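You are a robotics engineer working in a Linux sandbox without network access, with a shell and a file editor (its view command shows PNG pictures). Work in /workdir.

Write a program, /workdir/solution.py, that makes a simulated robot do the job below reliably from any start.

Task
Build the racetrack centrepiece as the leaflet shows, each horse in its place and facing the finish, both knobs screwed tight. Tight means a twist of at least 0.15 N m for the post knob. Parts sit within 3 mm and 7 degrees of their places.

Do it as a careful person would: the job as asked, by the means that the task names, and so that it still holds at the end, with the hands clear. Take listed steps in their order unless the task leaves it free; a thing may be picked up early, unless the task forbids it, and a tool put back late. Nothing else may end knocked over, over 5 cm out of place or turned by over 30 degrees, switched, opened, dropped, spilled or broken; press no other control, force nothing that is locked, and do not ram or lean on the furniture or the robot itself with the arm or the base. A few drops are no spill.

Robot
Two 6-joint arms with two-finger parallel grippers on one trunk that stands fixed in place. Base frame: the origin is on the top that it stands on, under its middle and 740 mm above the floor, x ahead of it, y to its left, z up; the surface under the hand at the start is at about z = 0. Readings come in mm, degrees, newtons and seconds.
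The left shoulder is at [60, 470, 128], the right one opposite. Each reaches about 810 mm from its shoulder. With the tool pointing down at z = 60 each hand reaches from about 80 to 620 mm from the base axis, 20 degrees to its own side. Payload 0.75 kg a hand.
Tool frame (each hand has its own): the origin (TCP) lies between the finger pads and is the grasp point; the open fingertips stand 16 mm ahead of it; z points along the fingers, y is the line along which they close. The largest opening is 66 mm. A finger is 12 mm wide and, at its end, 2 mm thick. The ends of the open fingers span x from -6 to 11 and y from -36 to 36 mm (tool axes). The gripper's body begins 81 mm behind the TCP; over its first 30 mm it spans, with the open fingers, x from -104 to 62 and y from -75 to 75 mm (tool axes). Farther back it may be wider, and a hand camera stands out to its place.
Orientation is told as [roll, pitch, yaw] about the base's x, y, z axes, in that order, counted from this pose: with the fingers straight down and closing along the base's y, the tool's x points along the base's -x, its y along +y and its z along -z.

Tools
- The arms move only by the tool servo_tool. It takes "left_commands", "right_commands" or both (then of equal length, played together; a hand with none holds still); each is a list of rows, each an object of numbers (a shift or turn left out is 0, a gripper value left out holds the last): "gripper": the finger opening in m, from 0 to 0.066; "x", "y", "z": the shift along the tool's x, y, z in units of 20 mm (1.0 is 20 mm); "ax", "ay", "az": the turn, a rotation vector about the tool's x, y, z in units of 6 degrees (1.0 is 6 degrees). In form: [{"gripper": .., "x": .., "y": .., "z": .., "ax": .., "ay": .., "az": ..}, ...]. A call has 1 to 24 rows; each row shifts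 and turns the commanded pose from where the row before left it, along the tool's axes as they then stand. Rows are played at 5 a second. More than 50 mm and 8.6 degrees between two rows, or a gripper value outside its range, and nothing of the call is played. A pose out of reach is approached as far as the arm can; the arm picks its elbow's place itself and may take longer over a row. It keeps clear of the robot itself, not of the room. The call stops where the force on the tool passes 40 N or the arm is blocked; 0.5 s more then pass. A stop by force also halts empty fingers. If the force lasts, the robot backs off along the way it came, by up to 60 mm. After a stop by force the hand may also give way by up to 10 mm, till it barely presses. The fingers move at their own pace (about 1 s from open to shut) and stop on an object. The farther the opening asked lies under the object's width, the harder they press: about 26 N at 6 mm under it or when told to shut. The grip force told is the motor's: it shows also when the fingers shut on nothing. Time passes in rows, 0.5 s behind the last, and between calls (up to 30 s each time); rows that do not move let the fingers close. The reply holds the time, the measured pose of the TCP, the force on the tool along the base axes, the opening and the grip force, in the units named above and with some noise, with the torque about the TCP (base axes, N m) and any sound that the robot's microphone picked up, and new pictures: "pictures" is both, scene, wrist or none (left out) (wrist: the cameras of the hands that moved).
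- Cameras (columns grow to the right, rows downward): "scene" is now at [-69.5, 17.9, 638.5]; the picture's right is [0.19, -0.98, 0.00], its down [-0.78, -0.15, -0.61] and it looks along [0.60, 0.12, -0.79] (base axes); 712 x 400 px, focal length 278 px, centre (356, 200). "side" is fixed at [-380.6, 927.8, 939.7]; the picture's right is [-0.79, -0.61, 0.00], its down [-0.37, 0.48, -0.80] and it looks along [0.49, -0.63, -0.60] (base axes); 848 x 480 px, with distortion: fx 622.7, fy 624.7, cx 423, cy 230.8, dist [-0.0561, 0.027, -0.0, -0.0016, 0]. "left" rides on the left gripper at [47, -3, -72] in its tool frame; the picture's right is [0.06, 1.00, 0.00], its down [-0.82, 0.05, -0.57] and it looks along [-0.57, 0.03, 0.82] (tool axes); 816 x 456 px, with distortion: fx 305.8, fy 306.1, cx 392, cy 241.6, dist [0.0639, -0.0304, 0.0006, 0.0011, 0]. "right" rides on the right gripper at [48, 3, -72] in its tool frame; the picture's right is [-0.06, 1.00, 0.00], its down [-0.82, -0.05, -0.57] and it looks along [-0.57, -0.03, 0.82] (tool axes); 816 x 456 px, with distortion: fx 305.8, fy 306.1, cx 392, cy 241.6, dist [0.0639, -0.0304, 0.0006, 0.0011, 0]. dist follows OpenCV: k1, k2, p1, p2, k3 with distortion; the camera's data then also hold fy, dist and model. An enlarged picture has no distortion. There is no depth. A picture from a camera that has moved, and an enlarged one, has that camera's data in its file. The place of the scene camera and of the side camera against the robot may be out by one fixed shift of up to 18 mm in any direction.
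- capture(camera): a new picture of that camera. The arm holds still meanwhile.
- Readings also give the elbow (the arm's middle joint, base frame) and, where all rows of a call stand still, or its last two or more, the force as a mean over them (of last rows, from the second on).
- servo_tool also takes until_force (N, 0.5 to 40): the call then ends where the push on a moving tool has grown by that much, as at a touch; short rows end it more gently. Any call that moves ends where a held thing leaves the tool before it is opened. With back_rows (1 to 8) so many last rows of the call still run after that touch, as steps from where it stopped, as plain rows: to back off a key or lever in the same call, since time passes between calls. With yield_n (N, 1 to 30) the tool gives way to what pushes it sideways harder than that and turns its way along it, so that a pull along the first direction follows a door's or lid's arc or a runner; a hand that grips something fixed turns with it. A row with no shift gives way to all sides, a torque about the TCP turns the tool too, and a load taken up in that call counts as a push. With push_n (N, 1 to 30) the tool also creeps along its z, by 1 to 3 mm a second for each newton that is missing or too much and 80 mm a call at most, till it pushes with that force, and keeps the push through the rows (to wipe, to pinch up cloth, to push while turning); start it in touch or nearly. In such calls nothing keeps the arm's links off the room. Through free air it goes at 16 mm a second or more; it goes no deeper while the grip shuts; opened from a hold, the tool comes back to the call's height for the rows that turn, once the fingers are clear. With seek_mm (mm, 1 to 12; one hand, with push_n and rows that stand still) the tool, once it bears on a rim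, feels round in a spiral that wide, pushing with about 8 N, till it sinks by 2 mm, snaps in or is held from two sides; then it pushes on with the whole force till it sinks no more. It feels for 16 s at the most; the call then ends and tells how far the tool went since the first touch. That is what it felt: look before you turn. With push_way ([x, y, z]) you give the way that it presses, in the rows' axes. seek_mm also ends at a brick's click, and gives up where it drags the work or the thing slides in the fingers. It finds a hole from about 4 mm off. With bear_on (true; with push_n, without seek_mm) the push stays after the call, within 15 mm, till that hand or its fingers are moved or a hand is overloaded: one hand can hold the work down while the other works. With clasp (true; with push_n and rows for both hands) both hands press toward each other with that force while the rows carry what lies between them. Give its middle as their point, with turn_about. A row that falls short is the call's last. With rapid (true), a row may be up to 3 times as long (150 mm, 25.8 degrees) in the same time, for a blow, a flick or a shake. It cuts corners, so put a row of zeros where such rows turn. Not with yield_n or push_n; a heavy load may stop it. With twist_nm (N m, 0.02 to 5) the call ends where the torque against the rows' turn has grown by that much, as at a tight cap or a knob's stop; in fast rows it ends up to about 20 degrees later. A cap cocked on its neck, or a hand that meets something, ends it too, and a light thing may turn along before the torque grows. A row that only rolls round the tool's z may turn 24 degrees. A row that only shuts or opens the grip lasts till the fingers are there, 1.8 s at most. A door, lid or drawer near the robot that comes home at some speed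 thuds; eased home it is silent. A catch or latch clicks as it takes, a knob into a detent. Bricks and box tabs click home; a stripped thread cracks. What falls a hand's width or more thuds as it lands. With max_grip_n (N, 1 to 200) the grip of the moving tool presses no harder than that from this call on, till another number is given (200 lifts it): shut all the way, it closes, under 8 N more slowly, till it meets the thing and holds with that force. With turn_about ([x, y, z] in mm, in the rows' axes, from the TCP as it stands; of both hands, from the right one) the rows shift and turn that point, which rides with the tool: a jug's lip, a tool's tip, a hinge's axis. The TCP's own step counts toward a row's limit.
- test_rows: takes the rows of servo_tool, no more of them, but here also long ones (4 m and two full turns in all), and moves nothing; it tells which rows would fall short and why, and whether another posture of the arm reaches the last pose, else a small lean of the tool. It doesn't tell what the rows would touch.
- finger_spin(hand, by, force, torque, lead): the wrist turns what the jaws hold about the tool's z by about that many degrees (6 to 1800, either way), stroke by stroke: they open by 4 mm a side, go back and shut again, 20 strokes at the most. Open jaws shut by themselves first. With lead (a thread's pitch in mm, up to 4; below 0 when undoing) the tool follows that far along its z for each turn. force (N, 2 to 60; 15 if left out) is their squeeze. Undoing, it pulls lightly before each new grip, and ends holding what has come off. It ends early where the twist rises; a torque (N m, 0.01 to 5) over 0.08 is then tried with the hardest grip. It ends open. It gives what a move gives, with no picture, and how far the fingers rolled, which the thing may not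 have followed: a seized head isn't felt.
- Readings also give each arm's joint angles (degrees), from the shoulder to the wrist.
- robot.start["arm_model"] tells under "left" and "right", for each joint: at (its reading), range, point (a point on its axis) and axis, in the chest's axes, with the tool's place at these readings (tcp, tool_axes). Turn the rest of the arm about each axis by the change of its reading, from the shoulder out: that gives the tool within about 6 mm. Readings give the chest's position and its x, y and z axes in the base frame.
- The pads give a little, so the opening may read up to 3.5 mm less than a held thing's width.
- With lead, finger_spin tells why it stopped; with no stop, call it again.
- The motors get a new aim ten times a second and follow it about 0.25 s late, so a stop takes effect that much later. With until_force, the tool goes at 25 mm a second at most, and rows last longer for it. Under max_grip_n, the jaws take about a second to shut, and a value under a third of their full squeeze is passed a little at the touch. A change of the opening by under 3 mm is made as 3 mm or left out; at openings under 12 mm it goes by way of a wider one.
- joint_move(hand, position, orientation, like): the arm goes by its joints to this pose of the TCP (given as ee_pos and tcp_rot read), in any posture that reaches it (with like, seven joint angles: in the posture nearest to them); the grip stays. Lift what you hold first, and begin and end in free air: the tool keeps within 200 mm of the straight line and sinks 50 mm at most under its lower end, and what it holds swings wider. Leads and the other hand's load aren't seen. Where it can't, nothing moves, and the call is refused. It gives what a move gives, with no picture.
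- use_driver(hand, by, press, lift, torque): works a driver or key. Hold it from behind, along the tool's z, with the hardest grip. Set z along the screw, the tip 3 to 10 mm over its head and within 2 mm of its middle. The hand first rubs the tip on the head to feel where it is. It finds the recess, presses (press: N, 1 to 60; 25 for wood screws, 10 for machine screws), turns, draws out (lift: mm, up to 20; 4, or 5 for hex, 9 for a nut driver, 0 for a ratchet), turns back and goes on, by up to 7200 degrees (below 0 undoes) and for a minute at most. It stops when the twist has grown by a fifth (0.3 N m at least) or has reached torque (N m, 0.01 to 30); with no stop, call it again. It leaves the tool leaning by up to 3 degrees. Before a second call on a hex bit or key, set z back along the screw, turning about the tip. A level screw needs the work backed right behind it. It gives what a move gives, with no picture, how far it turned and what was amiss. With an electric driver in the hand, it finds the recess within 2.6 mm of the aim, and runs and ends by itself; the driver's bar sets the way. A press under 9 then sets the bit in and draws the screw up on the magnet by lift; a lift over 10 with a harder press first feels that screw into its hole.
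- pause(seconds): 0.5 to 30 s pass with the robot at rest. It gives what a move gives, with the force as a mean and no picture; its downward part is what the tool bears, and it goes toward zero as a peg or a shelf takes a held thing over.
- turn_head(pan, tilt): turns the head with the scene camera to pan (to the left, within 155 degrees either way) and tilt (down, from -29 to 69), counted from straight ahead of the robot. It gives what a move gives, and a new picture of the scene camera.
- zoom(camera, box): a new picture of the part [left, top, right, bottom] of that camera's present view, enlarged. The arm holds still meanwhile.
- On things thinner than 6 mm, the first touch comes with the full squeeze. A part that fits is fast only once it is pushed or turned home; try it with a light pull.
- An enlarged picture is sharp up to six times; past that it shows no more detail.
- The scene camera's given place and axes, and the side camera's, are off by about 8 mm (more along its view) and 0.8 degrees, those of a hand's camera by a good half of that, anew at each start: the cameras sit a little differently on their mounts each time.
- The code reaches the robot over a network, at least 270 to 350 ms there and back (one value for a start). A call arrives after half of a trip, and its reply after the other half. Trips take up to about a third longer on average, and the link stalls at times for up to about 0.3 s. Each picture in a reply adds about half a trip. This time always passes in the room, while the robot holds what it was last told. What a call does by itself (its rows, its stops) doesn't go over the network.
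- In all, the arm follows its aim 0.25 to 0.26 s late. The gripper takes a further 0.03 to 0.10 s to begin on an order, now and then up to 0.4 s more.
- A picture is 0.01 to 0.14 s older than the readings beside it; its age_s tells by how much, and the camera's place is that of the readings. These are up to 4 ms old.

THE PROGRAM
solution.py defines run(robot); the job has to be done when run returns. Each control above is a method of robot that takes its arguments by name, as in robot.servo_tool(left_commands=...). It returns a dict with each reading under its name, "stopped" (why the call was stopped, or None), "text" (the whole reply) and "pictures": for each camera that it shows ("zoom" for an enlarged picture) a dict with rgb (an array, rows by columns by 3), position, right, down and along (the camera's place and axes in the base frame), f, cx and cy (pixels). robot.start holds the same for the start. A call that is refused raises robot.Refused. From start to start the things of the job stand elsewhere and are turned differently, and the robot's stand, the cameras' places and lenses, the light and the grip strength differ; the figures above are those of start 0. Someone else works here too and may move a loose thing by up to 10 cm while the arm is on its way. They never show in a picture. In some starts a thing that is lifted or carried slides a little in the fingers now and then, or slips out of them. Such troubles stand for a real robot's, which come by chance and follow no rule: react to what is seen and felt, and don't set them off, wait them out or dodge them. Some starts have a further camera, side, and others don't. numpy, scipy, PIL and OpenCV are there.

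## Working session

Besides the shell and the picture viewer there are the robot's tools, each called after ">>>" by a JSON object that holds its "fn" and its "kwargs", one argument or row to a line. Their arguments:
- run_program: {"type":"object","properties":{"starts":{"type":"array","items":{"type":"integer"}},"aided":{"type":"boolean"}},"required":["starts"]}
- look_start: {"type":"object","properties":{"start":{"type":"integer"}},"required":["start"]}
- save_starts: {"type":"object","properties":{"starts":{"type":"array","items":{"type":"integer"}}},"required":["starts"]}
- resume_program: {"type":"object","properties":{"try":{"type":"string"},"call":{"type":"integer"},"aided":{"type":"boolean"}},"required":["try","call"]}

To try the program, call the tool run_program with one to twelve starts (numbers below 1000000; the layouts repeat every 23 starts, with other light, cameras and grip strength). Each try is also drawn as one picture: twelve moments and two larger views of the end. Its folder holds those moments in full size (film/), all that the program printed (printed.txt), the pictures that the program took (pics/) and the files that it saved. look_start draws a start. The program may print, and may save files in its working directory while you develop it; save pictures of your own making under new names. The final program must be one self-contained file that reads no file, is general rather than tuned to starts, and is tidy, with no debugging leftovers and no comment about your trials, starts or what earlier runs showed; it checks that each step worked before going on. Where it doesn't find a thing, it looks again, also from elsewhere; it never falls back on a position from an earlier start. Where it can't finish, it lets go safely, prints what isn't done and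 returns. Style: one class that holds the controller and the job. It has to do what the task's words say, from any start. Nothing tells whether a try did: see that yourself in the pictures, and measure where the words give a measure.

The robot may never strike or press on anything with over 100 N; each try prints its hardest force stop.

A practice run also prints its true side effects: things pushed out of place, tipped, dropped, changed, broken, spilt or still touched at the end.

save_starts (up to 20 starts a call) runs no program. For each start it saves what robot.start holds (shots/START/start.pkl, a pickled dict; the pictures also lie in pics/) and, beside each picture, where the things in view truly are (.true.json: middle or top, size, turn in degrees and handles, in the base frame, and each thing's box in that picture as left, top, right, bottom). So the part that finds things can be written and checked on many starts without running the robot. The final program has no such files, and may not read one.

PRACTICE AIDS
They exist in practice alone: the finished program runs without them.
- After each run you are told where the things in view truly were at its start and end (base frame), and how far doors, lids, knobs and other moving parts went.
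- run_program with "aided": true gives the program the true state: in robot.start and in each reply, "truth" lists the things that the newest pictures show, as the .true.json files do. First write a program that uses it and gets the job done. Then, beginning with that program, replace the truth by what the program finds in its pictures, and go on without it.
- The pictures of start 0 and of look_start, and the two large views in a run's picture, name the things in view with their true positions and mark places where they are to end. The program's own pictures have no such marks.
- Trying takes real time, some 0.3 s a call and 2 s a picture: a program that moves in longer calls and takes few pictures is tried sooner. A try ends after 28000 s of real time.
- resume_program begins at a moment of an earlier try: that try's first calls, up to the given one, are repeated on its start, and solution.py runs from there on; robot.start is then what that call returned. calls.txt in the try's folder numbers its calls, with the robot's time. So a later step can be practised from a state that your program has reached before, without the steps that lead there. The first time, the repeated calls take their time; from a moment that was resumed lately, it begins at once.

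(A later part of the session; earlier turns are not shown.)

```bash
cd /workdir && cat src/00_head.py src/01_geom.py src/02_shapes.py
```

```text
"""Builds the racetrack centrepiece with two soft arms."""
from functools import cache
from itertools import product
from types import SimpleNamespace as Record

import cv2
import numpy as np
from numpy.linalg import inv, norm
from scipy.optimize import least_squares
from scipy.spatial import ConvexHull
from scipy.spatial.transform import Rotation

HANDS = ("left", "right")
CAMERAS = ("scene", *HANDS)
OTHER = {"left": "right", "right": "left"}
TOOL_DOWN = np.diag([-1.0, 1.0, -1.0])
TOOL_ON_WRIST = np.array([[0.0, 0.0, 1.0], [0.0, 1.0, 0.0], [-1.0, 0.0, 0.0]])
JOINTS = [0, 1, 3, 4, 5, 6]
STIFFNESS = np.array([3.0, 3.0, 6.3, 1.3, 2.4, 1.0])  # N m a degree
WIDEST = 66.0
FINGERTIPS = 16.0
APPROACH = 55.0
HOVER = 12.0
SHOVE = 45.0
STATION_COST = 4.0
HANDOVER_COST = 4.5
ASKEW_COST = 9.0
MOST_MOVES, MOST_MISHAPS = 160, 30
HANDOVER_SLACK = 10.0
# A knob's thread: how high over its seat it begins, and its pitch.
THREAD = 7.6
PITCH = 1.25
KNOB_OPENING = 37.0
# Twists that the wrist reads, its own friction included: a knob meets its seat, is tight, is well tight.
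SEATING, TIGHT, WELL_TIGHT = 0.1, 0.2, 0.255
# Clearances: fingers to floors and to things, palm and links to floors and to things, the arm to itself.
LEAST_ROOM = np.array([1.5, 1.5, 8.0, 8.0, 3.0])
GOOD_ROOM = np.array([4.5, 7.0, 25.0, 25.0, 14.0])

# Ways in which a part may have shifted between the fingers: along the tool's x and z, and about its y.
SLIPS = np.array([(x, 0, z, 0, swing, 0) for swing in (0, -12, 12) for x, z in ((0, 0), (-7, 0), (7, 0), (0, -7), (0, 7))])

# Board frame: origin on the top face midway between the two post sockets,
# x along the track towards the finish, y towards the infield.
BOARD_HEIGHT = 20.0
TRAY_HEIGHT = 18.0
PEG = 11.0
BOARD_X = (-310.0, 50.0)
BOARD_Y = (-108.0, 150.0)
TRACK_Y = 72.0
WORK_X = (-730.0, 570.0)
WORK_Y = (-410.0, 390.0)
HOLES = np.array([
    (-230, 126), (-150, 126), (-70, 126), (-283, 85), (-193, 85), (-148, 85), (-58, 85),
    (-177, 53), (-143, 53), (-272, 18), (-238, 18), (-82, -17), (-48, -17), (-202, -52),
    (-168, -52), (-283, -85), (-193, -85), (-148, -85), (-58, -85), (0, 85), (0, -85)], float)
HOLES = np.c_[HOLES, np.zeros(len(HOLES))]
TABLE_COLOUR = np.array([1.055, 1.0, 0.89])
# Where the thick upright strokes of the word FINISH stand along the banner.
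STEMS = np.array([-40.5, -24.3, 5.5, 29.7, 40.5])


class Trouble(Exception):
    """A step did not work out; lost names a part whose pose can no longer be trusted."""

    def __init__(self, message, lost=None):
        super().__init__(message)
        self.lost = lost


# ---------------------------------------------------------------- rigid motions (mm, degrees)

def frame(rotation=np.eye(3), origin=(0, 0, 0)):
    rotation = np.asarray(rotation, float)
    out = np.zeros(np.broadcast_shapes(rotation.shape[:-2], np.shape(origin)[:-1]) + (4, 4))
    out[..., :3, :3] = rotation
    out[..., :3, 3] = origin
    out[..., 3, 3] = 1
    return out


def turn(axis, degrees):
    """Rotation matrices about the x (0), y (1) or z (2) axis."""
    angle = np.radians(degrees)
    i, j = (axis + 1) % 3, (axis + 2) % 3
    out = np.zeros(np.shape(angle) + (3, 3))
    out[..., axis, axis] = 1
    out[..., i, i] = out[..., j, j] = np.cos(angle)
    out[..., j, i] = np.sin(angle)
    out[..., i, j] = -np.sin(angle)
    return out


def shift(x=0.0, y=0.0, z=0.0):
    return frame(origin=(x, y, z))


def motion(step):
    """The frame for six numbers: a shift and a rotation vector."""
    step = np.asarray(step, float)
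    return frame(Rotation.from_rotvec(step[..., 3:], degrees=True).as_matrix(), step[..., :3])


def amount(pose):
    """The six numbers of a frame."""
    vector = Rotation.from_matrix(pose[..., :3, :3]).as_rotvec(degrees=True)
    return np.concatenate([pose[..., :3, 3], vector], -1)


def carry(pose, points):
    return np.asarray(points, float) @ np.swapaxes(pose[..., :3, :3], -1, -2) + (
        pose[..., None, :3, 3] if pose.ndim > 2 else pose[:3, 3])


def unit(vector):
    vector = np.asarray(vector, float)
    return vector / np.maximum(norm(vector, axis=-1, keepdims=True), 1e-12)


def angle_between(a, b):
    return np.degrees(np.arccos(np.clip(np.sum(unit(a) * unit(b), -1), -1, 1)))


def heading(vector):
    return np.degrees(np.arctan2(vector[..., 1], vector[..., 0]))


def blend(start, end, shares):
    """Frames on the straight way between two frames."""
    return start @ motion(np.outer(shares, amount(inv(start) @ end)))


def row_between(start, end):
    """The servo_tool row that leads from one frame to another."""
    step = amount(inv(start) @ end) / (20, 20, 20, 6, 6, 6)
    return dict(zip(("x", "y", "z", "ax", "ay", "az"), map(float, step)))


# ---------------------------------------------------------------- cameras

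def make_view(picture, pose, gains=1.0):
    """A picture with its lens; pixel centres lie at whole numbers. mask tells where to search it for parts."""
    return Record(rgb=np.clip(np.asarray(picture["rgb"]) * gains + 0.5, 0, 255).astype(np.uint8), pose=pose, mask=1.0,
                  focal=np.array([picture["f"], picture.get("fy", picture["f"])], float),
                  centre=np.array([picture["cx"], picture["cy"]]) - 0.5,
                  dist=np.array(picture.get("dist", np.zeros(5)), float))


def told_pose(picture):
    u, _, vt = np.linalg.svd(np.array([picture["right"], picture["down"], picture["along"]], float).T)
    return frame(u @ vt, picture["position"])


def project(view, points, pose=None):
    pose = view.pose if pose is None else pose
    local = (np.asarray(points, float) - pose[:3, 3]) @ pose[:3, :3]
    depth = np.maximum(local[..., 2], 1e-3)
    x, y = local[..., 0] / depth, local[..., 1] / depth
    if view.dist.any():
        k1, k2, p1, p2, k3 = view.dist
        r2 = np.minimum(x * x + y * y, 2.6)
        gain = 1 + r2 * (k1 + r2 * (k2 + r2 * k3))
        x, y = (x * gain + 2 * p1 * x * y + p2 * (r2 + 2 * x * x),
                y * gain + 2 * p2 * x * y + p1 * (r2 + 2 * y * y))
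    return np.stack([x, y], -1) * view.focal + view.centre


def sight(view, pixels):
    """Unit rays through pixels, in the base frame."""
    flat = (np.asarray(pixels, float).reshape(-1, 2) - view.centre) / view.focal
    if view.dist.any():
        flat = cv2.undistortPointsIter(flat[:, None], np.eye(3), view.dist, None, None, (1, 20, 0))[:, 0]
    return unit(np.c_[flat, np.ones(len(flat))] @ view.pose[:3, :3].T)


def onto_level(view, pixels, height):
    rays = sight(view, pixels)
    reach = (height - view.pose[2, 3]) / np.minimum(rays[:, 2], -1e-3)
    return view.pose[:3, 3] + rays * reach[:, None]


def sample(image, pixels):
    """Interpolated values of an image at pixels of any shape."""
    flat = np.asarray(pixels, np.float32).reshape(-1, 2)
    count = len(flat)
    flat = np.pad(flat, ((0, -count % 256), (0, 0))).reshape(-1, 256, 2)
    values = cv2.remap(image, flat, None, cv2.INTER_LINEAR, borderMode=cv2.BORDER_REPLICATE)
    return values.reshape((-1,) + image.shape[2:])[:count].reshape(np.shape(pixels)[:-1] + image.shape[2:])


def in_picture(view, pixels, margin=0):
    size = np.array(view.rgb.shape[1::-1])
    return np.all((pixels >= margin) & (pixels <= size - 1 - margin), -1)


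def dark_spots(rgb, widest=31):
    """Centres of small dark blobs on a lighter ground."""
    value = cv2.GaussianBlur(rgb.max(2).astype(np.float32), (0, 0), 0.6)
    ground = cv2.morphologyEx(value, cv2.MORPH_CLOSE, np.ones((widest, widest), np.uint8))
    mask = (value < 0.58 * ground) & (ground > 35)
    _, _, stats, centres = cv2.connectedComponentsWithStats(mask.astype(np.uint8))
    left, top, width, height, area = stats[1:].T
    keep = ((area > 6) & (area < widest * widest) & (area > 0.45 * width * height) & (left > 0) & (top > 0)
            & (left + width < rgb.shape[1]) & (top + height < rgb.shape[0]))
    return centres[1:][keep]

# ---------------------------------------------------------------- shapes, as unions of convex solids

def block(xs, ys, zs):
    return np.array([(x, y, z) for x in xs for y in ys for z in zs], float)


def plate(profile, half):
    return np.array([(x, y, z) for x, z in profile for y in (-half, half)], float)


def lathe(profile, x=0.0, y=0.0, sides=20):
    ring = np.radians(np.arange(sides) * 360 / sides)
    gain = 2 / (1 + np.cos(np.pi / sides))
    return np.array([(x + gain * r * np.cos(a), y + gain * r * np.sin(a), z) for r, z in profile for a in ring])


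def peg(x=0.0):
    return "wood", lathe([(3, 0), (3, 1.3 - PEG), (1.7, -PEG)], x, sides=10)


def faces(points):
    """The outward planes of a convex solid."""
    planes = ConvexHull(points).equations
    return planes[np.sort(np.unique(planes.round(3) + 0.0, axis=0, return_index=True)[1])]


def bulk(points):
    """The planes of a simple solid, filled up to a common count, for collision checks."""
    planes = faces(points)
    return planes[np.arange(10) % len(planes)]


def make_shape(*solids, coarse=None, bore=0.0):
    """A shape from (paint, corners) pairs.

    coarse gives simple solids round it in place of its bounding box. bore is the radius of a hole in the underside
    of a piece of turned metal, whose sharp edges show from close by even within its outline."""
    edges, sides, paints = [], [], []
    for paint, points in solids:
        hull = ConvexHull(points)
        for facet, neighbours in enumerate(hull.neighbors):
            for corner, other in enumerate(neighbours):
                if facet < other and hull.equations[facet, :3] @ hull.equations[other, :3] < 0.99999:
                    edges.append(points[np.delete(hull.simplices[facet], corner)])
                    sides.append(hull.equations[[facet, other]])
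                    paints.append(paint)
    ring = lathe([(bore, 0)]) if bore else np.zeros((0, 3))
    for ends in zip(ring, np.roll(ring, 1, 0)):
        edges.append(ends)
        sides.append([(0, 0, -1, -20), (*sum(ends), -1e6)])
        paints.append("bore")
    sides = np.array(sides)
    planes = [faces(points) for _, points in solids]
    corners = np.concatenate([points for _, points in solids])
    low, high = corners.min(0), corners.max(0)
    return Record(
        solids=[points for _, points in solids], coats=[paint for paint, _ in solids],
        corners=corners, middle=(low + high) / 2, radius=norm(high - low) / 2,
        edges=np.array(edges), sides=sides, paints=np.array(paints),
        sharp=(bore > 0) & (angle_between(sides[:, 0, :3], sides[:, 1, :3]) > 48),
        planes=np.concatenate(planes), starts=np.cumsum([0] + [len(p) for p in planes[:-1]]),
        bulk=np.array([bulk(points) for points in coarse or [block(*zip(low, high))]]))


def depth_in(shape, points):
    """For each point and each of a shape's solids, about how far the point lies outside; below 0 inside."""
    return np.maximum.reduceat(points @ shape.planes[:, :3].T + shape.planes[:, 3], shape.starts, 1)


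def simple_shape(paint, *solids):
    return make_shape(*[(paint, points) for points in solids], coarse=solids)


def skin(corners, spacing=15.0):
    """Points over the faces of a solid whose eight corners are in the order of a block's."""
    points = corners.reshape(2, 2, 2, 3)
    for axis in range(3):
        near, far = np.moveaxis(points, axis, 0)
        count = int(norm(far - near, axis=-1).max() / spacing) + 2
        points = np.moveaxis(np.linspace(near, far, count), 0, axis)
    outside = np.ones(points.shape[:3], bool)
    outside[1:-1, 1:-1, 1:-1] = False
    return points[outside]


def finger_solids(opening):
    """Each finger as three tapering pieces; a section is z, its x range and its y range from the inner face's tip."""
    sections = [(FINGERTIPS, (-5.5, 7), (0, 2)), (-34, (-20, 23), (3.6, 24)), (-44, (-22, 31), (4.3, 32)),
                (-72, (-26, 33), (6.3, 33))]
    return [np.array([(s[1][i], side * (opening / 2 + s[2][j]), s[0]) for i in (0, 1) for j in (0, 1) for s in pair])
            for side in (-1, 1) for pair in zip(sections, sections[1:])]


PALM = [block((-26, 26), (-75, 75), (-112, -70)), block((-12, 12), (-12, 12), (-72, -58)),
        block((26, 62), (-16, 16), (-104, -68)), block((-104, -55), (-22, 22), (-140, -84)),
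        block((-60, 34), (-34, 34), (-160, -108)), block((-32, 32), (-34, 34), (-225, -160))]
PALM_SKIN = [skin(solid, 18) for solid in PALM]
PALM_SHAPE = simple_shape("black", *PALM)


@cache
def fingers(opening):
    shape = simple_shape("black", *finger_solids(opening))
    shape.skins = [skin(solid, 6 if solid[:, 2].max() > 0 else 12) for solid in shape.solids]
    return shape


def gaps(solids, poses, groups, most=60.0):
    """For each pose, the least distance from groups of points that ride with it to any of the solids."""
    least = np.full(len(poses), most)
    for points in groups:
        middle = (points.min(0) + points.max(0)) / 2
        rough = (solids[..., :3] @ carry(poses, middle[None])[:, 0].T + solids[..., 3:]).max(1).T
        pose, solid = np.nonzero(rough - norm(points - middle, axis=1).max() < least[:, None])
        planes = (solids[solid] @ poses[pose]).astype(np.float32)
        spots = np.c_[points, np.ones(len(points))].astype(np.float32).T
        heights = (planes.reshape(-1, 4) @ spots).reshape(len(pose), solids.shape[1], len(points))
        np.minimum.at(least, pose, heights.max(1).min(1))
    return least


def horse_shape(colour):
    pieces = [
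        [(-39, 35.5), (-36, 38.5), (-23, 40), (-18.5, 38), (-22.5, 32.5), (-30, 31.5)],
        [(-37, 46.5), (-29.5, 41), (-27, 38), (-36, 38.5)],
        [(-22.5, 32.5), (-18.5, 38), (2, 37), (19, 31.5), (17.5, 20.5), (-13, 17), (-19, 20.5)],
        [(2, 37), (16, 46), (25, 47.5), (30, 46), (22.5, 36.5), (19, 31.5)],
        [(25, 47.5), (29.5, 52), (30, 46)],
        [(22.5, 36.5), (30, 46), (37, 37.5), (38.5, 35), (36, 31.5), (32, 32)],
        [(17.5, 27), (24.5, 25), (22.5, 20), (17.5, 20.5)], [(24.5, 25), (37, 15.5), (35.5, 12), (22.5, 20)],
        [(10, 19), (17.5, 20.5), (20, 14), (14, 15)], [(20, 14), (11, 7.5), (8.5, 11), (14, 15)],
        [(-11, 17.5), (-13, 15.5), (-19, 13), (-23.5, 15), (-18.5, 18)], [(-19, 13), (-23.5, 7), (-27, 8), (-23.5, 15)],
        [(-22, 29), (-19, 20.5), (-28, 18.5), (-30, 23.5)], [(-28, 18.5), (-35, 13), (-38, 16), (-30, 23.5)]]
    return make_shape(*[(colour, plate(piece, 6)) for piece in pieces],
                      (colour, block((-30, 30), (-7, 7), (0, 6))), peg(-17), peg(17))


def make_grasps(shape, holds, edge_holds, twists):
    """Tool frames on a part, and the part's width at each; holds close along its y, edge holds along its z."""
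    tools, widths = np.zeros((0, 4, 4)), []
    for roll, tilts, group in ((0, (-8, -4, 4, 8, *range(-180, 180, 15)), holds),
                               (90, [side + tilt for side in (0, 180) for tilt in (-30, -15, -7, 0, 7, 15, 30)], edge_holds)):
        for (x, z, width, depth), tilt, flip in product(group, tilts, (0, 180)):
            tool = frame(turn(0, roll) @ turn(1, tilt) @ turn(2, flip) @ TOOL_DOWN, (x, 0, z)) @ shift(z=depth - FINGERTIPS)
            known = np.isclose(tools[:, None], twists @ tool).all((2, 3)).any()
            palm, tips = (depth_in(shape, carry(tool, np.concatenate(skins))).min() for skins in (PALM_SKIN, fingers(width).skins))
            if not known and palm > 7 and tips > -1.2:
                tools = np.r_[tools, [tool]]
                widths.append(width)
    return tools, np.array(widths)


def make_kind(shape, paint, symmetry, sink=PEG, span=0, holds=(), edge_holds=(), rests=()):
    """A kind of part, whose frame stands on its seat, into which it sinks by so much at x = +-span.

    A hold is (x, z, width, depth of the fingertips); rests are the (axis, angle) turns by which it can lie,
    the usual one first."""
    coloured = np.concatenate([points for points, coat in zip(shape.solids, shape.coats) if coat == shape.coats[0]])
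    spots = np.random.default_rng(0).uniform(coloured.min(0), coloured.max(0), (900, 3))
    twists = frame(turn(2, np.arange(symmetry) * 360 / symmetry))
    grasps, widths = make_grasps(shape, holds, edge_holds, twists)
    foot = -shape.corners[:, 2].min()
    core = spots[depth_in(shape, spots)[:, np.array(shape.coats) == shape.coats[0]].min(1) < 0][:120]
    return Record(shape=shape, paint=paint, symmetry=twists, round=symmetry > 4, snug=symmetry > 4 and foot > 0, sink=sink, foot=foot,
                  feet=np.array([(-span, 0, -foot), (span, 0, -foot)]), grasps=grasps, widths=widths, holds=holds,
                  core=core, centre=core.mean(0), rests=[turn(axis, angle) for axis, angle in rests])


UPRIGHT = (0, 0)
KINDS = {colour + " horse": make_kind(
    horse_shape(colour), colour, 1, span=17, holds=[(0, 26, 13, 4), (14, 29, 13, 4), (-15, 28, 13, 4)],
    edge_holds=[(-2, 21, 42, 3), (-2, 21, 42, 1.5)], rests=[UPRIGHT, (0, 88.5), (0, -88.5), (1, 184.7)])
    for colour in ("purple", "yellow", "blue", "red")}
KINDS["fence"] = make_kind(
    make_shape(("white", block((-58, 58), (-5, 5), (24, 34))), ("white", block((-45, 45), (-2.5, 2.5), (10, 15))),
               *[("white", block((x - 4.5, x + 4.5), (-4.5, 4.5), (0, 24))) for x in (-45, 45)], peg(-45), peg(45)),
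    "white", 2, span=45, holds=[(x, 28, 10, 7) for x in (0, -20, 20)],
    edge_holds=[(x, 22, 24, 2.4) for x in (0, -25, 25)] + [(x, 29, 10, 2.4) for x in (-57, 57)],
    rests=[UPRIGHT, (0, 90), (0, 180)])
KINDS["bush"] = make_kind(
    make_shape(("roses", lathe([(10.9, 16.2), (13.6, 20.8), (14.6, 26), (13.6, 31.2), (10.9, 35.8), (6.6, 39), (1.5, 40.5)])),
               ("stone", lathe([(10.8, 0), (12.4, 16)])), peg()),
    "leaves", 24, holds=[(0, 25, 29, 6), (0, 6, 23, 4)], edge_holds=[(0, 14.7, 51, 5)], rests=[UPRIGHT, (1, 82), (1, 160)])
KINDS["podium"] = make_kind(
    make_shape(("glossy", lathe([(19, 0), (19, 20)])), peg()),
    "black", 24, holds=[(0, 11, 38, 5)], rests=[UPRIGHT, (1, 32.5), (1, 180), (1, 90)])
KINDS["trophy"] = make_kind(
    make_shape(("gold", lathe([(11, 0), (11, 6.5), (3, 10)])), ("gold", lathe([(3, 9), (3, 19)], sides=10)),
               ("gold", lathe([(4, 18), (10, 21.7), (12.5, 29.5), (13, 42)]))),
    "gold", 24, 6, holds=[(0, 34, 26, 6), (0, 3, 22, 4)], rests=[UPRIGHT, (1, 87), (1, 180)])
KINDS["post"] = make_kind(
    make_shape(("white", block((-8, 8), (-8, 8), (0, 84))), ("wood", block((-4.8, 4.8), (-4.8, 4.8), (-PEG, 0))),
               ("glossy", lathe([(3, 84), (3, 118), (1.6, 120)], sides=10))),
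    "white", 4, span=7, holds=[(0, 62, 16, 4), (0, 46, 16, 4), (0, 22, 16, 4)], rests=[UPRIGHT, (1, 90)])
KINDS["banner"] = make_kind(
    make_shape(("red", block((-96, 96), (-9, 9), (0, 26)))),
    "red", 2, 36, span=85, holds=[(x, 13, 18, 5) for x in (0, -30, 30)],
    edge_holds=[(x, 13, 26, 4) for x in (0, -45, 45)], rests=[UPRIGHT, (0, 90)])
KINDS["knob"] = make_kind(
    make_shape(("gold", lathe([(8, 11), (12, 13.5), (12.6, 24), (9, 29), (3, 31)])), ("gold", lathe([(8, 0), (8, 16)])),
               bore=3.3),
    "gold", 24, 10, holds=[(0, 20, 25, 6), (0, 3.5, 16, 4)],
    rests=[(1, 93), UPRIGHT, (1, 73), (1, 126), (1, 162), (1, 180)])


def swap_costs(kind, giver, width):
    """How awkward it is to take a part from fingers at the frame giver, for each of its twists and grasps."""
    takers = inv(giver) @ kind.symmetry[:, None] @ kind.grasps
    angle = angle_between(takers[..., :3, 2], (0, 0, 1))
    cost = np.where((angle > 58) & (angle < 142), ((angle - 90) / 45) ** 2, np.inf)
    room = np.full(cost.shape, 9.0)
    for grip, (giver_slack, taker_slack) in product(np.unique(kind.widths), ((0, HANDOVER_SLACK), (HANDOVER_SLACK, 0))):
        pair = fingers(round(width + giver_slack)), fingers(round(grip + taker_slack))
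        for back in (0, 20):
            poses = shift(z=back * (giver_slack > 0)) @ takers @ shift(z=-back * (taker_slack > 0))
            for one, other, relation in ((*pair, poses), (*pair[::-1], inv(poses))):
                live = np.isfinite(cost) & (kind.widths == grip) & (room > 2.5)
                solids = np.r_[one.bulk, PALM_SHAPE.bulk]
                room[live] = np.minimum(room[live], gaps(solids, relation[live], other.skins + PALM_SKIN, 9.0))
    return np.where(room > 2.5, cost + ((9 - room) / 3.5) ** 2, np.inf)


@cache
def swap_table(name):
    """The cost of handing a part over from each of its grasps to each other one."""
    kind = KINDS[name]
    coarse = Record(**{**vars(kind), "symmetry": kind.symmetry[::3 if kind.round else 1]})
    return np.array([swap_costs(coarse, grasp, width).min(0) for grasp, width in zip(kind.grasps, kind.widths)])


# The leaflet's steps: each part with its place in the board's frame.
STEPS = [
    ("purple horse", (-255, 18, 0), 0), ("yellow horse", (-185, -52, 0), 0), ("blue horse", (-160, 53, 0), 0),
    ("red horse", (-65, -17, 0), 0), ("fence", (-103, 85, 0), 0), ("fence", (-103, -85, 0), 0),
    ("fence", (-238, 85, 0), 0), ("fence", (-238, -85, 0), 0), ("bush", (-230, 126, 0), 0), ("bush", (-70, 126, 0), 0),
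    ("podium", (-150, 126, 0), 0), ("trophy", (-150, 126, 14), 0), ("post", (0, 85, 0), 0), ("post", (0, -85, 0), 0),
    ("banner", (0, 0, 84), 90), ("knob", (0, 85, 110), 0), ("knob", (0, -85, 110), 0)]
# Where the kit packs its white parts, in their tray's frame.
SLOTS = {"fence": [(30, y) for y in (-78, -28, 22, 72)], "post": [(-70, -53), (-70, 27)]}

BOARD = make_shape(("wood", block(BOARD_X, BOARD_Y, (-BOARD_HEIGHT, 0))))
GRASS = make_shape(*[("grass", block(BOARD_X, ys, (-0.1, 0))) for ys in ((BOARD_Y[0], -TRACK_Y), (TRACK_Y, BOARD_Y[1]))])
MOUTHS = make_shape(*[("dark", block((x - 5, x + 5), (y - 5, y + 5), (-0.1, 0)) if x == 0 else
                       lathe([(3.15, -0.1), (3.15, 0)], x, y, 10)) for x, y, _ in HOLES])
STUD = make_shape(("glossy", lathe([(3, 0.5), (3, 8), (1.6, 10)], sides=10)))
TRAY = make_kind(make_shape(("tray", block((-100, 100), (-100, 100), (-TRAY_HEIGHT, 0)))), "tray", 4, rests=[UPRIGHT])
LEAFLET = make_shape(("white", plate([(0, 0), (1, 0), (164, 281), (163, 282)], 210) @ turn(2, 90).T),
                     coarse=[plate([(-2, 0), (200, 0), (166, 284), (161, 284)], 211) @ turn(2, 90).T])
TABLE = simple_shape("table", block((-3000, 3000), (-3000, 3000), (-100, 0)))
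# Kept clear, counted from the board: the wall behind it and the bench space of the kit beside it.
SURROUNDINGS = simple_shape(
    "table", block((-3000, 3000), (400, 600), (-20, 1500)), block((440, 900), (190, 400), (-20, 290)),
    lathe([(32, -20), (28, 175)], 487, 65, 8), lathe([(40, -20), (40, 0)], 493, -65, 8),
    lathe([(22, 0), (22, 190)], 493, -65, 8), block((570, 900), (-120, 130), (-20, 70)))
ARM_BASE = simple_shape("black", lathe([(110, 0), (110, 22)], sides=8), lathe([(72, 0), (66, 85)], sides=8),
                        lathe([(56, 0), (56, 165)], sides=8), block((-200, 0), (-70, 70), (0, 75)))
KEEP_OUT = simple_shape("black", lathe([(100, 0), (100, 72)], sides=8))
UPPER_ARM = simple_shape("black", block((-30, 330), (-42, 42), (-50, 50)))
FOREARM = simple_shape("black", block((-35, 325), (-42, 42), (-34, 34)))
POLE = simple_shape("black", lathe([(52, 0), (52, 45)], 5, 0, 8),
                    np.r_[block((-25, 35), (-30, 30), (0,)), block((-90, -28), (-35, 35), (400,))],
                    np.r_[block((-90, -28), (-35, 35), (400,)), block((-130, -30), (-50, 50), (700,))])
```

```bash
cd /workdir && cat src/03_vision.py src/70_job.py
```

```text
# ---------------------------------------------------------------- laying shapes over pictures

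# Hue (middle, spread), saturation (least, most) and value (least, most).
PAINTS = {
    "red": ((0, 18), (0.35, 2), (0.08, 2)), "blue": ((222, 24), (0.3, 2), (0.1, 2)),
    "purple": ((285, 36), (0.24, 2), (0.08, 2)), "yellow": ((46, 11), (0.62, 2), (0.25, 2)),
    "leaves": ((105, 50), (0.25, 2), (0.06, 0.62)), "black": ((0, 200), (-1, 0.5), (-1, 0.41)),
    "white": ((0, 200), (-1, 0.36), (0.3, 2)), "gold": ((40, 14), (0.45, 2), (0.08, 2)),
    "grass": ((110, 35), (0.3, 2), (0.15, 2)), "wood": ((30, 14), (0.32, 0.75), (0.2, 2)),
    "tray": ((0, 200), (0.29, 2), (0.1, 2)), "dark": ((0, 200), (-1, 2), (-1, 0.3)), "glossy": ((0, 200), (-1, 2), (-1, 2)),
    "roses": ((65, 85), (0.25, 2), (0.06, 0.7)), "stone": ((0, 200), (-1, 0.48), (0.12, 2)),
    "bore": ((0, 200), (-1, 2), (-1, 0.5))}
SCATTER = np.r_[np.zeros((1, 6)), np.random.default_rng(0).normal(size=(239, 6))]


def enters(shape, pose, origin, targets, margin=0.0):
    """Where each ray from the origin first meets a shape, as a share of the way to its target; inf for a miss."""
    planes = shape.planes @ inv(pose)
    height = planes[:, :3] @ origin + planes[:, 3] - margin
    slope = (targets - origin) @ planes[:, :3].T
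    with np.errstate(divide="ignore", invalid="ignore"):
        share = -height / slope
    first = np.maximum.reduceat(np.where(slope < 0, share, 0), shape.starts, 1)
    last = np.minimum.reduceat(np.where(slope >= 0, share, np.inf), shape.starts, 1)
    return np.where((first > 0) & (first < last), first, np.inf).min(1)


def in_sight(origin, points, screens):
    """Which points none of the (shape, pose, margin) screens hides."""
    free = np.ones(len(points), bool)
    if len(points):
        rays = unit(points - origin)
        for shape, pose, margin in screens:
            centre = carry(pose, shape.middle) - origin
            near = free & (norm(centre - rays * np.maximum(rays @ centre, 0)[:, None], axis=1) < shape.radius + margin)
            if near.any():
                free[near] = enters(shape, pose, origin, points[near], margin) > 1
    return free


def outline(shape, pose, view, screens=(), count=320):
    """Points on what the view shows of a shape's outline, with their outward directions."""
    camera = view.pose[:3, 3]
    facing = shape.sides @ np.r_[carry(inv(pose), camera), 1] > 0
    sharp = shape.sharp & (norm(pose[:3, 3] - camera) < 120)
    rim = np.flatnonzero(facing.any(1) & (sharp | ~facing.all(1)))
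    ends = carry(pose, shape.edges[rim])
    along = ends[:, 1] - ends[:, 0]
    lengths = norm(np.cross(along, unit(ends[:, 0] - camera)), axis=1)
    reach, spacing = np.cumsum(lengths), max(lengths.sum() / count, 0.8)
    marks = np.arange(spacing / 2, reach.max(initial=0), spacing)
    edge = np.searchsorted(reach, marks)
    points = ends[edge, 1] - along[edge] * ((reach[edge] - marks) / lengths[edge])[:, None]
    outward = unit(np.cross(along[edge], points - camera))
    outward *= np.sign(np.sum(outward * (shape.sides[rim[edge], :, :3].sum(1) @ pose[:3, :3].T), 1))[:, None]
    keep = enters(shape, pose, camera, points + 0.4 * outward) >= np.where(
        sharp[rim[edge]], 1 - 1.2 / norm(points - camera, axis=1), np.inf)
    whole = max(keep.sum(), 1)
    keep &= in_picture(view, project(view, points), 4) & (unit(points - camera) @ view.pose[:3, 2] > 0.55)
    keep[keep] = in_sight(camera, points[keep], screens)
    return Record(points=points[keep], outward=outward[keep], along=unit(along[edge][keep]),
                  paints=shape.paints[rim[edge]][keep], share=keep.sum() / whole)


def paint_match(rgb, paint):
    """From 0 to 1, how well colours agree with a paint."""
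    hue, saturation, value = np.moveaxis(cv2.cvtColor(rgb.astype(np.float32) / 255, cv2.COLOR_RGB2HSV), -1, 0)
    (middle, spread), *ranges = PAINTS[paint]
    match = np.clip((spread - np.abs((hue - middle + 180) % 360 - 180)) / 8 + 0.5, 0, 1)
    for level, (low, high) in zip((saturation, value), ranges):
        match *= np.clip(np.minimum(level - low, high - level) / 0.1 + 0.5, 0, 1)
    return match


def edge_lines(view, shape, pose, screens, reach, count, grain):
    """Looks across a shape's outline in a view; gives the edges met, in mm outwards, and how much each counts."""
    rim = outline(shape, pose, view, screens, count)
    if len(rim.points) < 6:
        return None
    pixels = project(view, rim.points)
    along = unit(project(view, rim.points + 0.1 * rim.along) - pixels)
    across = along[:, ::-1] * (1, -1)
    scale = np.sum((project(view, rim.points + 0.1 * rim.outward) - pixels) * across, 1) / 0.1
    across, scale = across * np.sign(scale)[:, None], np.maximum(np.abs(scale), 0.05)
    half = int(min(reach * np.median(scale), 45)) + 6
    steps = np.arange(-half, half + 1.0)
    spots = pixels[:, None] + steps[:, None] * across[:, None]
    colours = sum(sample(view.rgb, spots + side * along[:, None]).astype(np.float32) for side in (-1.2, 0, 1.2)) / 3
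    colours = (colours[:, :-2] + 2 * colours[:, 1:-1] + colours[:, 2:]) / 4
    jump = norm(colours[:, 2:] - colours[:, :-2], axis=2)
    before, here, after = jump[:, 1:-3], jump[:, 2:-2], jump[:, 3:-1]
    inner, outer = colours[:, :-6], colours[:, 6:]
    contrast = here / ((inner + outer).mean(2) / 2 + 30)
    weight = ((here > before) & (here >= after)) * contrast ** 2 / (contrast ** 2 + 0.07 ** 2)
    weight *= in_picture(view, spots[:, 4:-4], 2)
    for paint in set(rim.paints):
        weight[rim.paints == paint] *= 0.45 + 0.55 * paint_match(inner[rim.paints == paint], paint)
    place = (steps[4:-4] + 0.5 * (before - after) / np.minimum(before - 2 * here + after, -1e-6)) / scale[:, None]
    best = np.argsort(-weight, 1)[:, :6]
    rim.place, rim.weight = np.take_along_axis(place, best, 1), np.take_along_axis(weight, best, 1)
    rim.grain = np.maximum(grain, 0.8 / scale)
    return rim


def settle(slopes, place, weight, grain, prior, reach):
    """The step, in units of its doubt, that brings the outline onto the most edges.

    Points that alone tell about some way to move, such as the ends of a bar, get a louder voice."""
    count, size = slopes.shape
    firmness, ways = np.linalg.eigh(slopes.T @ slopes + np.eye(size))
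    voice = np.sum((slopes @ ways) ** 2 / firmness, 1)
    voice = 0.5 / count + 0.5 * voice / voice.sum()

    def support(steps, blur):
        gap = place - (steps @ slopes.T)[..., None]
        return weight * np.exp(-0.5 * gap ** 2 / (grain[:, None] ** 2 + blur ** 2))

    def worth(steps, blur):
        return support(steps, blur).max(-1) @ voice - 0.008 * np.sum((steps + prior) ** 2, -1)

    def descend(steps, blurs):
        for blur in blurs:
            shares = support(steps, blur)
            shares /= shares.sum(-1, keepdims=True) + 0.15
            trust = 0.15 / (grain ** 2 + blur ** 2)
            stiffness = np.einsum("kn,ni,nj->kij", shares.sum(-1) * trust, slopes, slopes) + np.eye(size)
            pull = ((shares * place).sum(-1) * trust) @ slopes - prior
            steps = np.linalg.solve(stiffness, pull[..., None])[..., 0]
        best = worth(steps, 0).argmax()
        return steps[best], inv(stiffness[best])

    trials = SCATTER[:int(np.clip(reach * 30, 8, len(SCATTER))), :size]
    trials = trials * min(1, reach / 2.5 / np.sqrt(np.mean(np.sum(slopes ** 2, 1))))
    step, spread = descend(trials[np.argsort(-worth(trials, reach / 7))[:4]], np.geomspace(reach / 5, 0.1, 7))
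    if reach > 3:
        scans = step + ways.T[:, None] * np.linspace(-3, 3, 25)[:, None]
        peaks = scans[np.arange(size), worth(scans, reach / 20).argmax(1)]
        step, spread = descend(np.r_[[step], peaks], (0.7, 0.4, 0.2, 0.1))
    return step, support(step, 0.3).max(-1), voice, spread


def fit_together(members, looks, doubt, pivot, passes=3, count=260, least_grain=0.4):
    """The motion that brings (shape, pose) members onto their outlines in (view, screens) looks.

    doubt holds six spreads, in mm and degrees, along and about the axes of the pivot frame."""
    doubt = np.asarray(doubt, float)
    free = doubt > 0
    radius = max(shape.radius for shape, _ in members)
    reach = 2.5 * np.hypot(doubt[:3].max(), np.radians(doubt[3:].max()) * radius * 0.8)
    total, found = np.zeros(6), Record(move=np.eye(4), score=0.0, share=0.0, spread=doubt, scores=[])
    for _ in range(passes):
        rims = [edge_lines(view, shape, found.move @ pose, [screen for screen in screens if screen[1] is not pose],
                           reach, count, least_grain) for view, screens in looks for shape, pose in members]
        seen = [rim for rim in rims if rim is not None]
        if not seen:
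            return Record(move=np.eye(4), score=0.0, share=0.0, spread=doubt, scores=[])
        points, outward, place, weight, grain = (np.concatenate([getattr(rim, name) for rim in seen])
                                                 for name in ("points", "outward", "place", "weight", "grain"))
        points, outward = carry(inv(pivot), points) - total[:3], outward @ pivot[:3, :3]
        slopes = (np.c_[outward, np.radians(np.cross(points, outward))] * doubt)[:, free]
        step, support, voice, spread = settle(slopes, place, weight, grain, total[free] / doubt[free], reach)
        total[free] += step * doubt[free]
        found.move, found.score = pivot @ motion(total) @ inv(pivot), support @ voice
        found.share, found.spread = max(rim.share for rim in seen), np.zeros(6)
        found.spread[free] = np.sqrt(np.diag(spread)) * doubt[free]
        found.scores = [(len(part), round(float(part.mean()), 2)) for part in np.split(support, np.cumsum([len(rim.points) for rim in seen])[:-1])]
        reach = max(reach / 2.5, 1.5)
    return found


def fit_shape(shape, pose, looks, doubt, pivot=None, **options):
    pivot = shift(*carry(pose, shape.middle)) if pivot is None else pivot
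    found = fit_together([(shape, pose)], looks, doubt, pivot, **options)
    found.pose = found.move @ pose
    return found


def stamp(image, view, corners, value):
    """Paints a convex solid's place in a view."""
    if carry(inv(view.pose), corners)[:, 2].min() > 5:
        cv2.fillConvexPoly(image, cv2.convexHull(project(view, corners).clip(-9999, 9999).astype(np.int32)), value)


def paint_map(view, paint, known, grounds=None):
    """Where a view shows a paint outside the known (shape, pose) pairs and, given grounds, unlike what lies round it."""
    rgb = cv2.GaussianBlur(view.rgb, (0, 0), 0.8)
    found = paint_match(rgb, paint) * view.mask
    if grounds is not None:
        shrink = min(view.pose[2, 3] / view.focal[0] / 5, 1)
        ground = cv2.medianBlur(cv2.resize(rgb, None, fx=shrink, fy=shrink, interpolation=cv2.INTER_AREA), 21)
        ground = cv2.resize(ground, rgb.shape[1::-1]).astype(np.float32)
        labels = np.zeros(rgb.shape[:2], np.uint8)
        for label, corners in enumerate(grounds, 1):
            stamp(labels, view, corners, label)
        for label in np.unique(labels[labels > 0]):
            ground[labels == label] = np.median(rgb[labels == label], 0)
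        unlike = norm(rgb - ground, axis=2) / (ground.mean(2) + 30)
        found *= np.clip(unlike / np.where(labels > 0, 0.3, 0.12) - 0.7, 0, 1)
    for shape, pose in known:
        for solid in shape.solids:
            stamp(found, view, carry(pose, solid), 0)
    return found


def changed_since(view, earlier):
    """The view, masked to where it differs from an earlier one of the same camera."""
    new, old = (cv2.GaussianBlur(rgb.astype(np.float32), (0, 0), 1.5) + 1 for rgb in (view.rgb, earlier.rgb))
    old *= np.median((new / old)[::8, ::8], (0, 1))
    return Record(**{**vars(view), "mask": np.clip(norm(new - old, axis=2) / (old.mean(2) + 30) / 0.12 - 1, 0, 1)})


def lettering_vote(pose, view, screens):
    """Above 0 if a view shows the banner's lettering the way up that a pose has it, below 0 if the other way."""
    x = np.arange(-46, 46.1, 0.5)
    letters = np.stack(np.broadcast_arrays(x, -9, np.arange(7, 20, 2)[:, None]), -1)
    vote = 0.0
    for face in pose @ KINDS["banner"].symmetry:
        points = carry(face, letters)
        seen = in_picture(view, project(view, points[3])) & in_sight(view.pose[:3, 3], points[3], screens)
        if unit(face[:3, 3] - view.pose[:3, 3]) @ face[:3, 1] > 0.2 and seen.mean() > 0.5:
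            ink = sample(view.rgb, project(view, points))[:, seen, 1].mean(0)
            for way in (1, -1):
                strokes = np.abs(x[seen, None] - way * STEMS - np.arange(-3, 3.1, 0.5)[:, None, None]).min(2) < 1.9
                vote += way * np.corrcoef(ink, strokes)[0, 1:].max()
    return vote


def peg_vote(pose, view, screens):
    """Above 0 if a view shows the podium's peg, or the lack of it, at the end that a pose has it, below 0 if not."""
    camera = carry(inv(pose), view.pose[:3, 3]) - (0, 0, 10)
    end, beside = np.sign(camera[2]), 6 * unit(np.cross(camera, (0, 0, 1)))
    points = carry(pose, np.outer(10 + end * np.arange(13, 20), (0, 0, 1)) + beside * [[[0]], [[1]], [[-1]]])
    flat = points.reshape(-1, 3)
    if not np.all(in_picture(view, project(view, flat)) & in_sight(view.pose[:3, 3], flat, screens)):
        return 0.0
    middle, *sides = sample(view.rgb, project(view, points)).astype(float)
    warmth = np.median(((middle - sides) @ (1, 0, -1)).min(0) / (middle.mean(1) + 30))
    return -end * np.clip(warmth / 0.12 - 1, -1, 1) * unit(camera)[2] ** 2


def right_way_up(name, pose, looks):
    """The pose of a part whose outline is much the same both ways up, turned over if (view, screens) looks say so."""
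    vote = {"banner": lettering_vote, "podium": peg_vote}.get(name)
    if vote and sum(vote(pose, *look) for look in looks) < -0.15:
        return pose @ frame(turn(0, 180), (0, 0, KINDS[name].shape.corners[:, 2].max()))
    return pose


def resting(kind, rest, place, floor):
    """The pose of a part that is turned by rest and lies on a floor with its middle over a place."""
    height = floor - (kind.shape.corners @ rest.T)[:, 2].min()
    return frame(rest, np.r_[np.asarray(place)[:2] - (rest @ kind.shape.middle)[:2], height])


def placings(kind, view, found, seed, floor):
    """Poses near a point in which a part would cover the most of a paint map, each with a handicap for rare rests."""
    span = max(kind.shape.radius / 3, 6)
    shifts = np.stack(np.meshgrid(*[np.linspace(-span, span, min(int(span / 2.5), 8) * 2 + 1)] * 2, 0), -1).reshape(-1, 3)
    trials = []
    for order, rest in enumerate(kind.rests):
        plugged = floor > 0 and rest[2, 2] > 0.99
        pose = resting(kind, rest, (0, 0), floor - kind.foot * plugged)
        centre = carry(pose, kind.centre)
        place = onto_level(view, project(view, seed), centre[2])[0] * (1, 1, 0)
        sweep = 360 / len(kind.symmetry) if abs(rest[2, 2]) > 0.99 else 360
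        poses = frame(turn(2, np.arange(0, sweep, min(400 / kind.shape.radius, 24))), place) @ shift(*-centre[:2]) @ pose
        cover = sample(found, project(view, carry(poses, kind.core)[:, None] + shifts[:, None])).mean(2)
        cover -= 0.001 * norm(shifts, axis=1)
        for k in np.argsort(-cover.max(1))[:15 if kind.round else 4]:
            trials.append((cover[k].max(), shift(*shifts[cover[k].argmax()]) @ poses[k], 0.1 * (order > 0)))
    most = max(trial[0] for trial in trials)
    return [trial[1:] for trial in trials if trial[0] > max(0.3, 0.75 * most)]


def tumblings(kind, maps, point, count=600):
    """Poses of any attitude near a point in which a part covers the most of several (view, paint map) pairs."""
    chance = np.random.default_rng(0)

    def cover(poses):
        return sum(sample(found, project(view, carry(poses, kind.core[:60] - kind.centre))).mean(1) for view, found in maps)

    poses = frame(Rotation.random(count, 0).as_matrix(), chance.normal(point, 8, (count, 3)))
    covers = cover(poses)
    for size in np.geomspace(10, 1, 50):
        trials = poses @ motion(chance.normal(0, np.repeat([size, np.degrees(size / kind.shape.radius)], 3), (count, 6)))
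        gains = cover(trials) - covers
        poses[gains > 0], covers = trials[gains > 0], covers + np.maximum(gains, 0)
    return poses[np.argsort(-covers)[:80]] @ shift(*-kind.centre)


    # ------------------------------------------------------------ the job

    def holder(self):
        return next((hand for hand in HANDS if self.arm[hand].held), None)

    def part_at(self, step):
        return next((part for part in self.parts if part.step == step), None)

    def unfinished(self):
        return [step for step in STEPS if not self.part_at(step) or step[0] == "knob" and not self.part_at(step).tight]

    @staticmethod
    def forget(part):
        vars(part).update(last=part.last if part.pose is None else part.pose, pose=None, plugged=False, step=None, tight=False)

    def sits(self, part, step, slack=2.0):
        """Whether a part's known pose is a step's place."""
        place = self.place_of(step)
        off = min(amount(inv(self.pose_of(place) @ part.kind.symmetry) @ part.pose), key=norm)
        return (part.name == step[0] and norm(off[:2]) < 2 + slack and -5 < off[2] < slack + THREAD * place.screwed
                and norm(off[3:5]) < 4 + slack and abs(off[5]) < 6 + slack)

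    def fetch(self, step):
        """Takes up the handiest loose part for a step; one that was lost is looked for first."""
        loose = [part for part in self.parts if part.name == step[0] and part.step is None]
        lost = [part for part in loose if part.pose is None]
        if len(lost) == len(loose) or any(part.last is not None for part in lost):
            part = max(lost, key=lambda part: part.last is not None)
            try:
                self.locate(part)
            finally:
                part.last = None
            return
        loose = [part for part in loose if part.pose is not None]
        for part in loose:
            if self.sits(part, step):
                print("  SITS already")  #D
                vars(part).update(step=step, plugged=True, pose=self.pose_of(self.place_of(step)) if step[0] != "knob" else part.pose)
                return
        plans = [self.plan_pick(part, self.place_of(step)) for part in loose]
        plan = min(filter(None, plans), key=lambda plan: plan.cost - 100 * self.on_board(plan.part), default=None)
        part = plan.part if plan else loose[0]
        misses = sum(norm((tool - part.pose)[:3, 3]) < part.kind.shape.radius + 10 for _, tool in self.failed)
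        if (plan is None or misses > 3) and part.examined and self.depth_of(part) < 4 and (shove := self.plan_shove(part)):
            print(f"[{self.ncall}] SHOVE", shove.hand, amount(shove.start), (shove.end - shove.start)[:3, 3])  #D
            self.shove(part, shove)
            plan = None
        if plan is None:
            raise Trouble(f"no {step[0]} can be taken", lost=part)
        print(f"[{self.ncall}] PICK {step[0]} {plan.hand} slant {angle_between(plan.tool[:3, 2], (0, 0, -1)):.0f} width {plan.width} skew {amount(plan.skew)[3]:.0f} cost {plan.cost:.1f} at", plan.part.pose[:3, 3], "t", self.reading["t"])  #D
        self.park(OTHER[plan.hand])
        self.pick(plan)

    def on_board(self, part):
        return depth_in(BOARD, carry(inv(self.board) @ part.pose, part.kind.shape.corners)).min() < 10

    def advance(self, step):
        """Makes the next move towards a step."""
        goal, hand = self.place_of(step), self.holder()
        if hand is None:
            if self.part_at(step):
                self.tighten(self.part_at(step), goal)
                self.tamp(next(part for part in self.parts if part.name == "banner"))
            else:
                self.fetch(step)
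            return
        part = self.arm[hand].held.part
        self.park(OTHER[hand])
        move = self.plan_carry(hand, goal) if part.name == step[0] and not self.part_at(step) else None
        if move is None:
            self.lay_down(hand)
            return
        print(f"[{self.ncall}] MOVE {hand} cost {move.cost:.1f}", "handover" if move.place is None else "goal" if move.place is goal else move.place.pose[:3, 3], "t", self.reading["t"])  #D
        if move.place is None:
            self.hand_over(hand, move)
        else:
            self.put(hand, move.place, move.twist)
            part.step = step if move.place is goal else None

    def inspect(self):
        """Looks from three sides whether all that was built still stands; what does not is forgotten."""
        for hand in HANDS:
            self.park(hand)
        self.follow_board()
        built = [part for part in self.parts if part.step]
        if built:
            corners = np.concatenate([carry(part.pose, part.kind.shape.corners) for part in built])
            views = [self.zoom(camera, corners) for camera in CAMERAS]
            for part in built:
                fits = [fit_shape(part.kind.shape, part.pose, [(view, self.screens(view, [part]))], (2, 2, 2, 0, 0, 0))
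                        for view in views]
                print("  stands", part.name, *["%.2f/%.2f" % (fit.score, fit.share) for fit in fits])  #D
                if sum(fit.score * fit.share for fit in fits) <= 0.45 * sum(fit.share for fit in fits):
                    self.forget(part)

    def build(self):
        """Works through the leaflet's steps, always on the first that is not done, and looks the work over after any mishap."""
        doubtful, mishaps = False, 0
        for _ in range(MOST_MOVES):
            try:
                if doubtful or not self.unfinished():
                    doubtful = False
                    self.inspect()
                if not self.unfinished() or mishaps > MOST_MISHAPS:
                    return
                self.advance(self.unfinished()[0])
                self.progress()  #D
            except Trouble as trouble:
                print(f"[{self.ncall}] TROUBLE", trouble)  #D
                doubtful, mishaps = True, mishaps + 1
                if trouble.lost:
                    self.forget(trouble.lost)

    def prepare(self):
        for hand in HANDS:
            self.wake(hand)
        self.find_board()
        for hand in HANDS:
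            self.calibrate(hand)
        for camera in CAMERAS:
            self.balance(camera)
        self.survey()

    def withdraw(self):
        """Leaves both hands empty and clear of the work."""
        for hand in 2 * sorted(HANDS, key=lambda hand: self.arm[hand].held is None):
            try:
                if self.arm[hand].held:
                    self.lay_down(hand)
                self.park(hand)
            except Trouble as trouble:
                print("While clearing the hands:", trouble)

    def work(self):
        try:
            self.prepare()
        except Trouble as trouble:
            print("Could not begin:", trouble)
        else:
            self.build()
            self.withdraw()
        for name, place, _ in self.unfinished():
            print(f"Not done: the {name} at {place[:2]} on the board")
```

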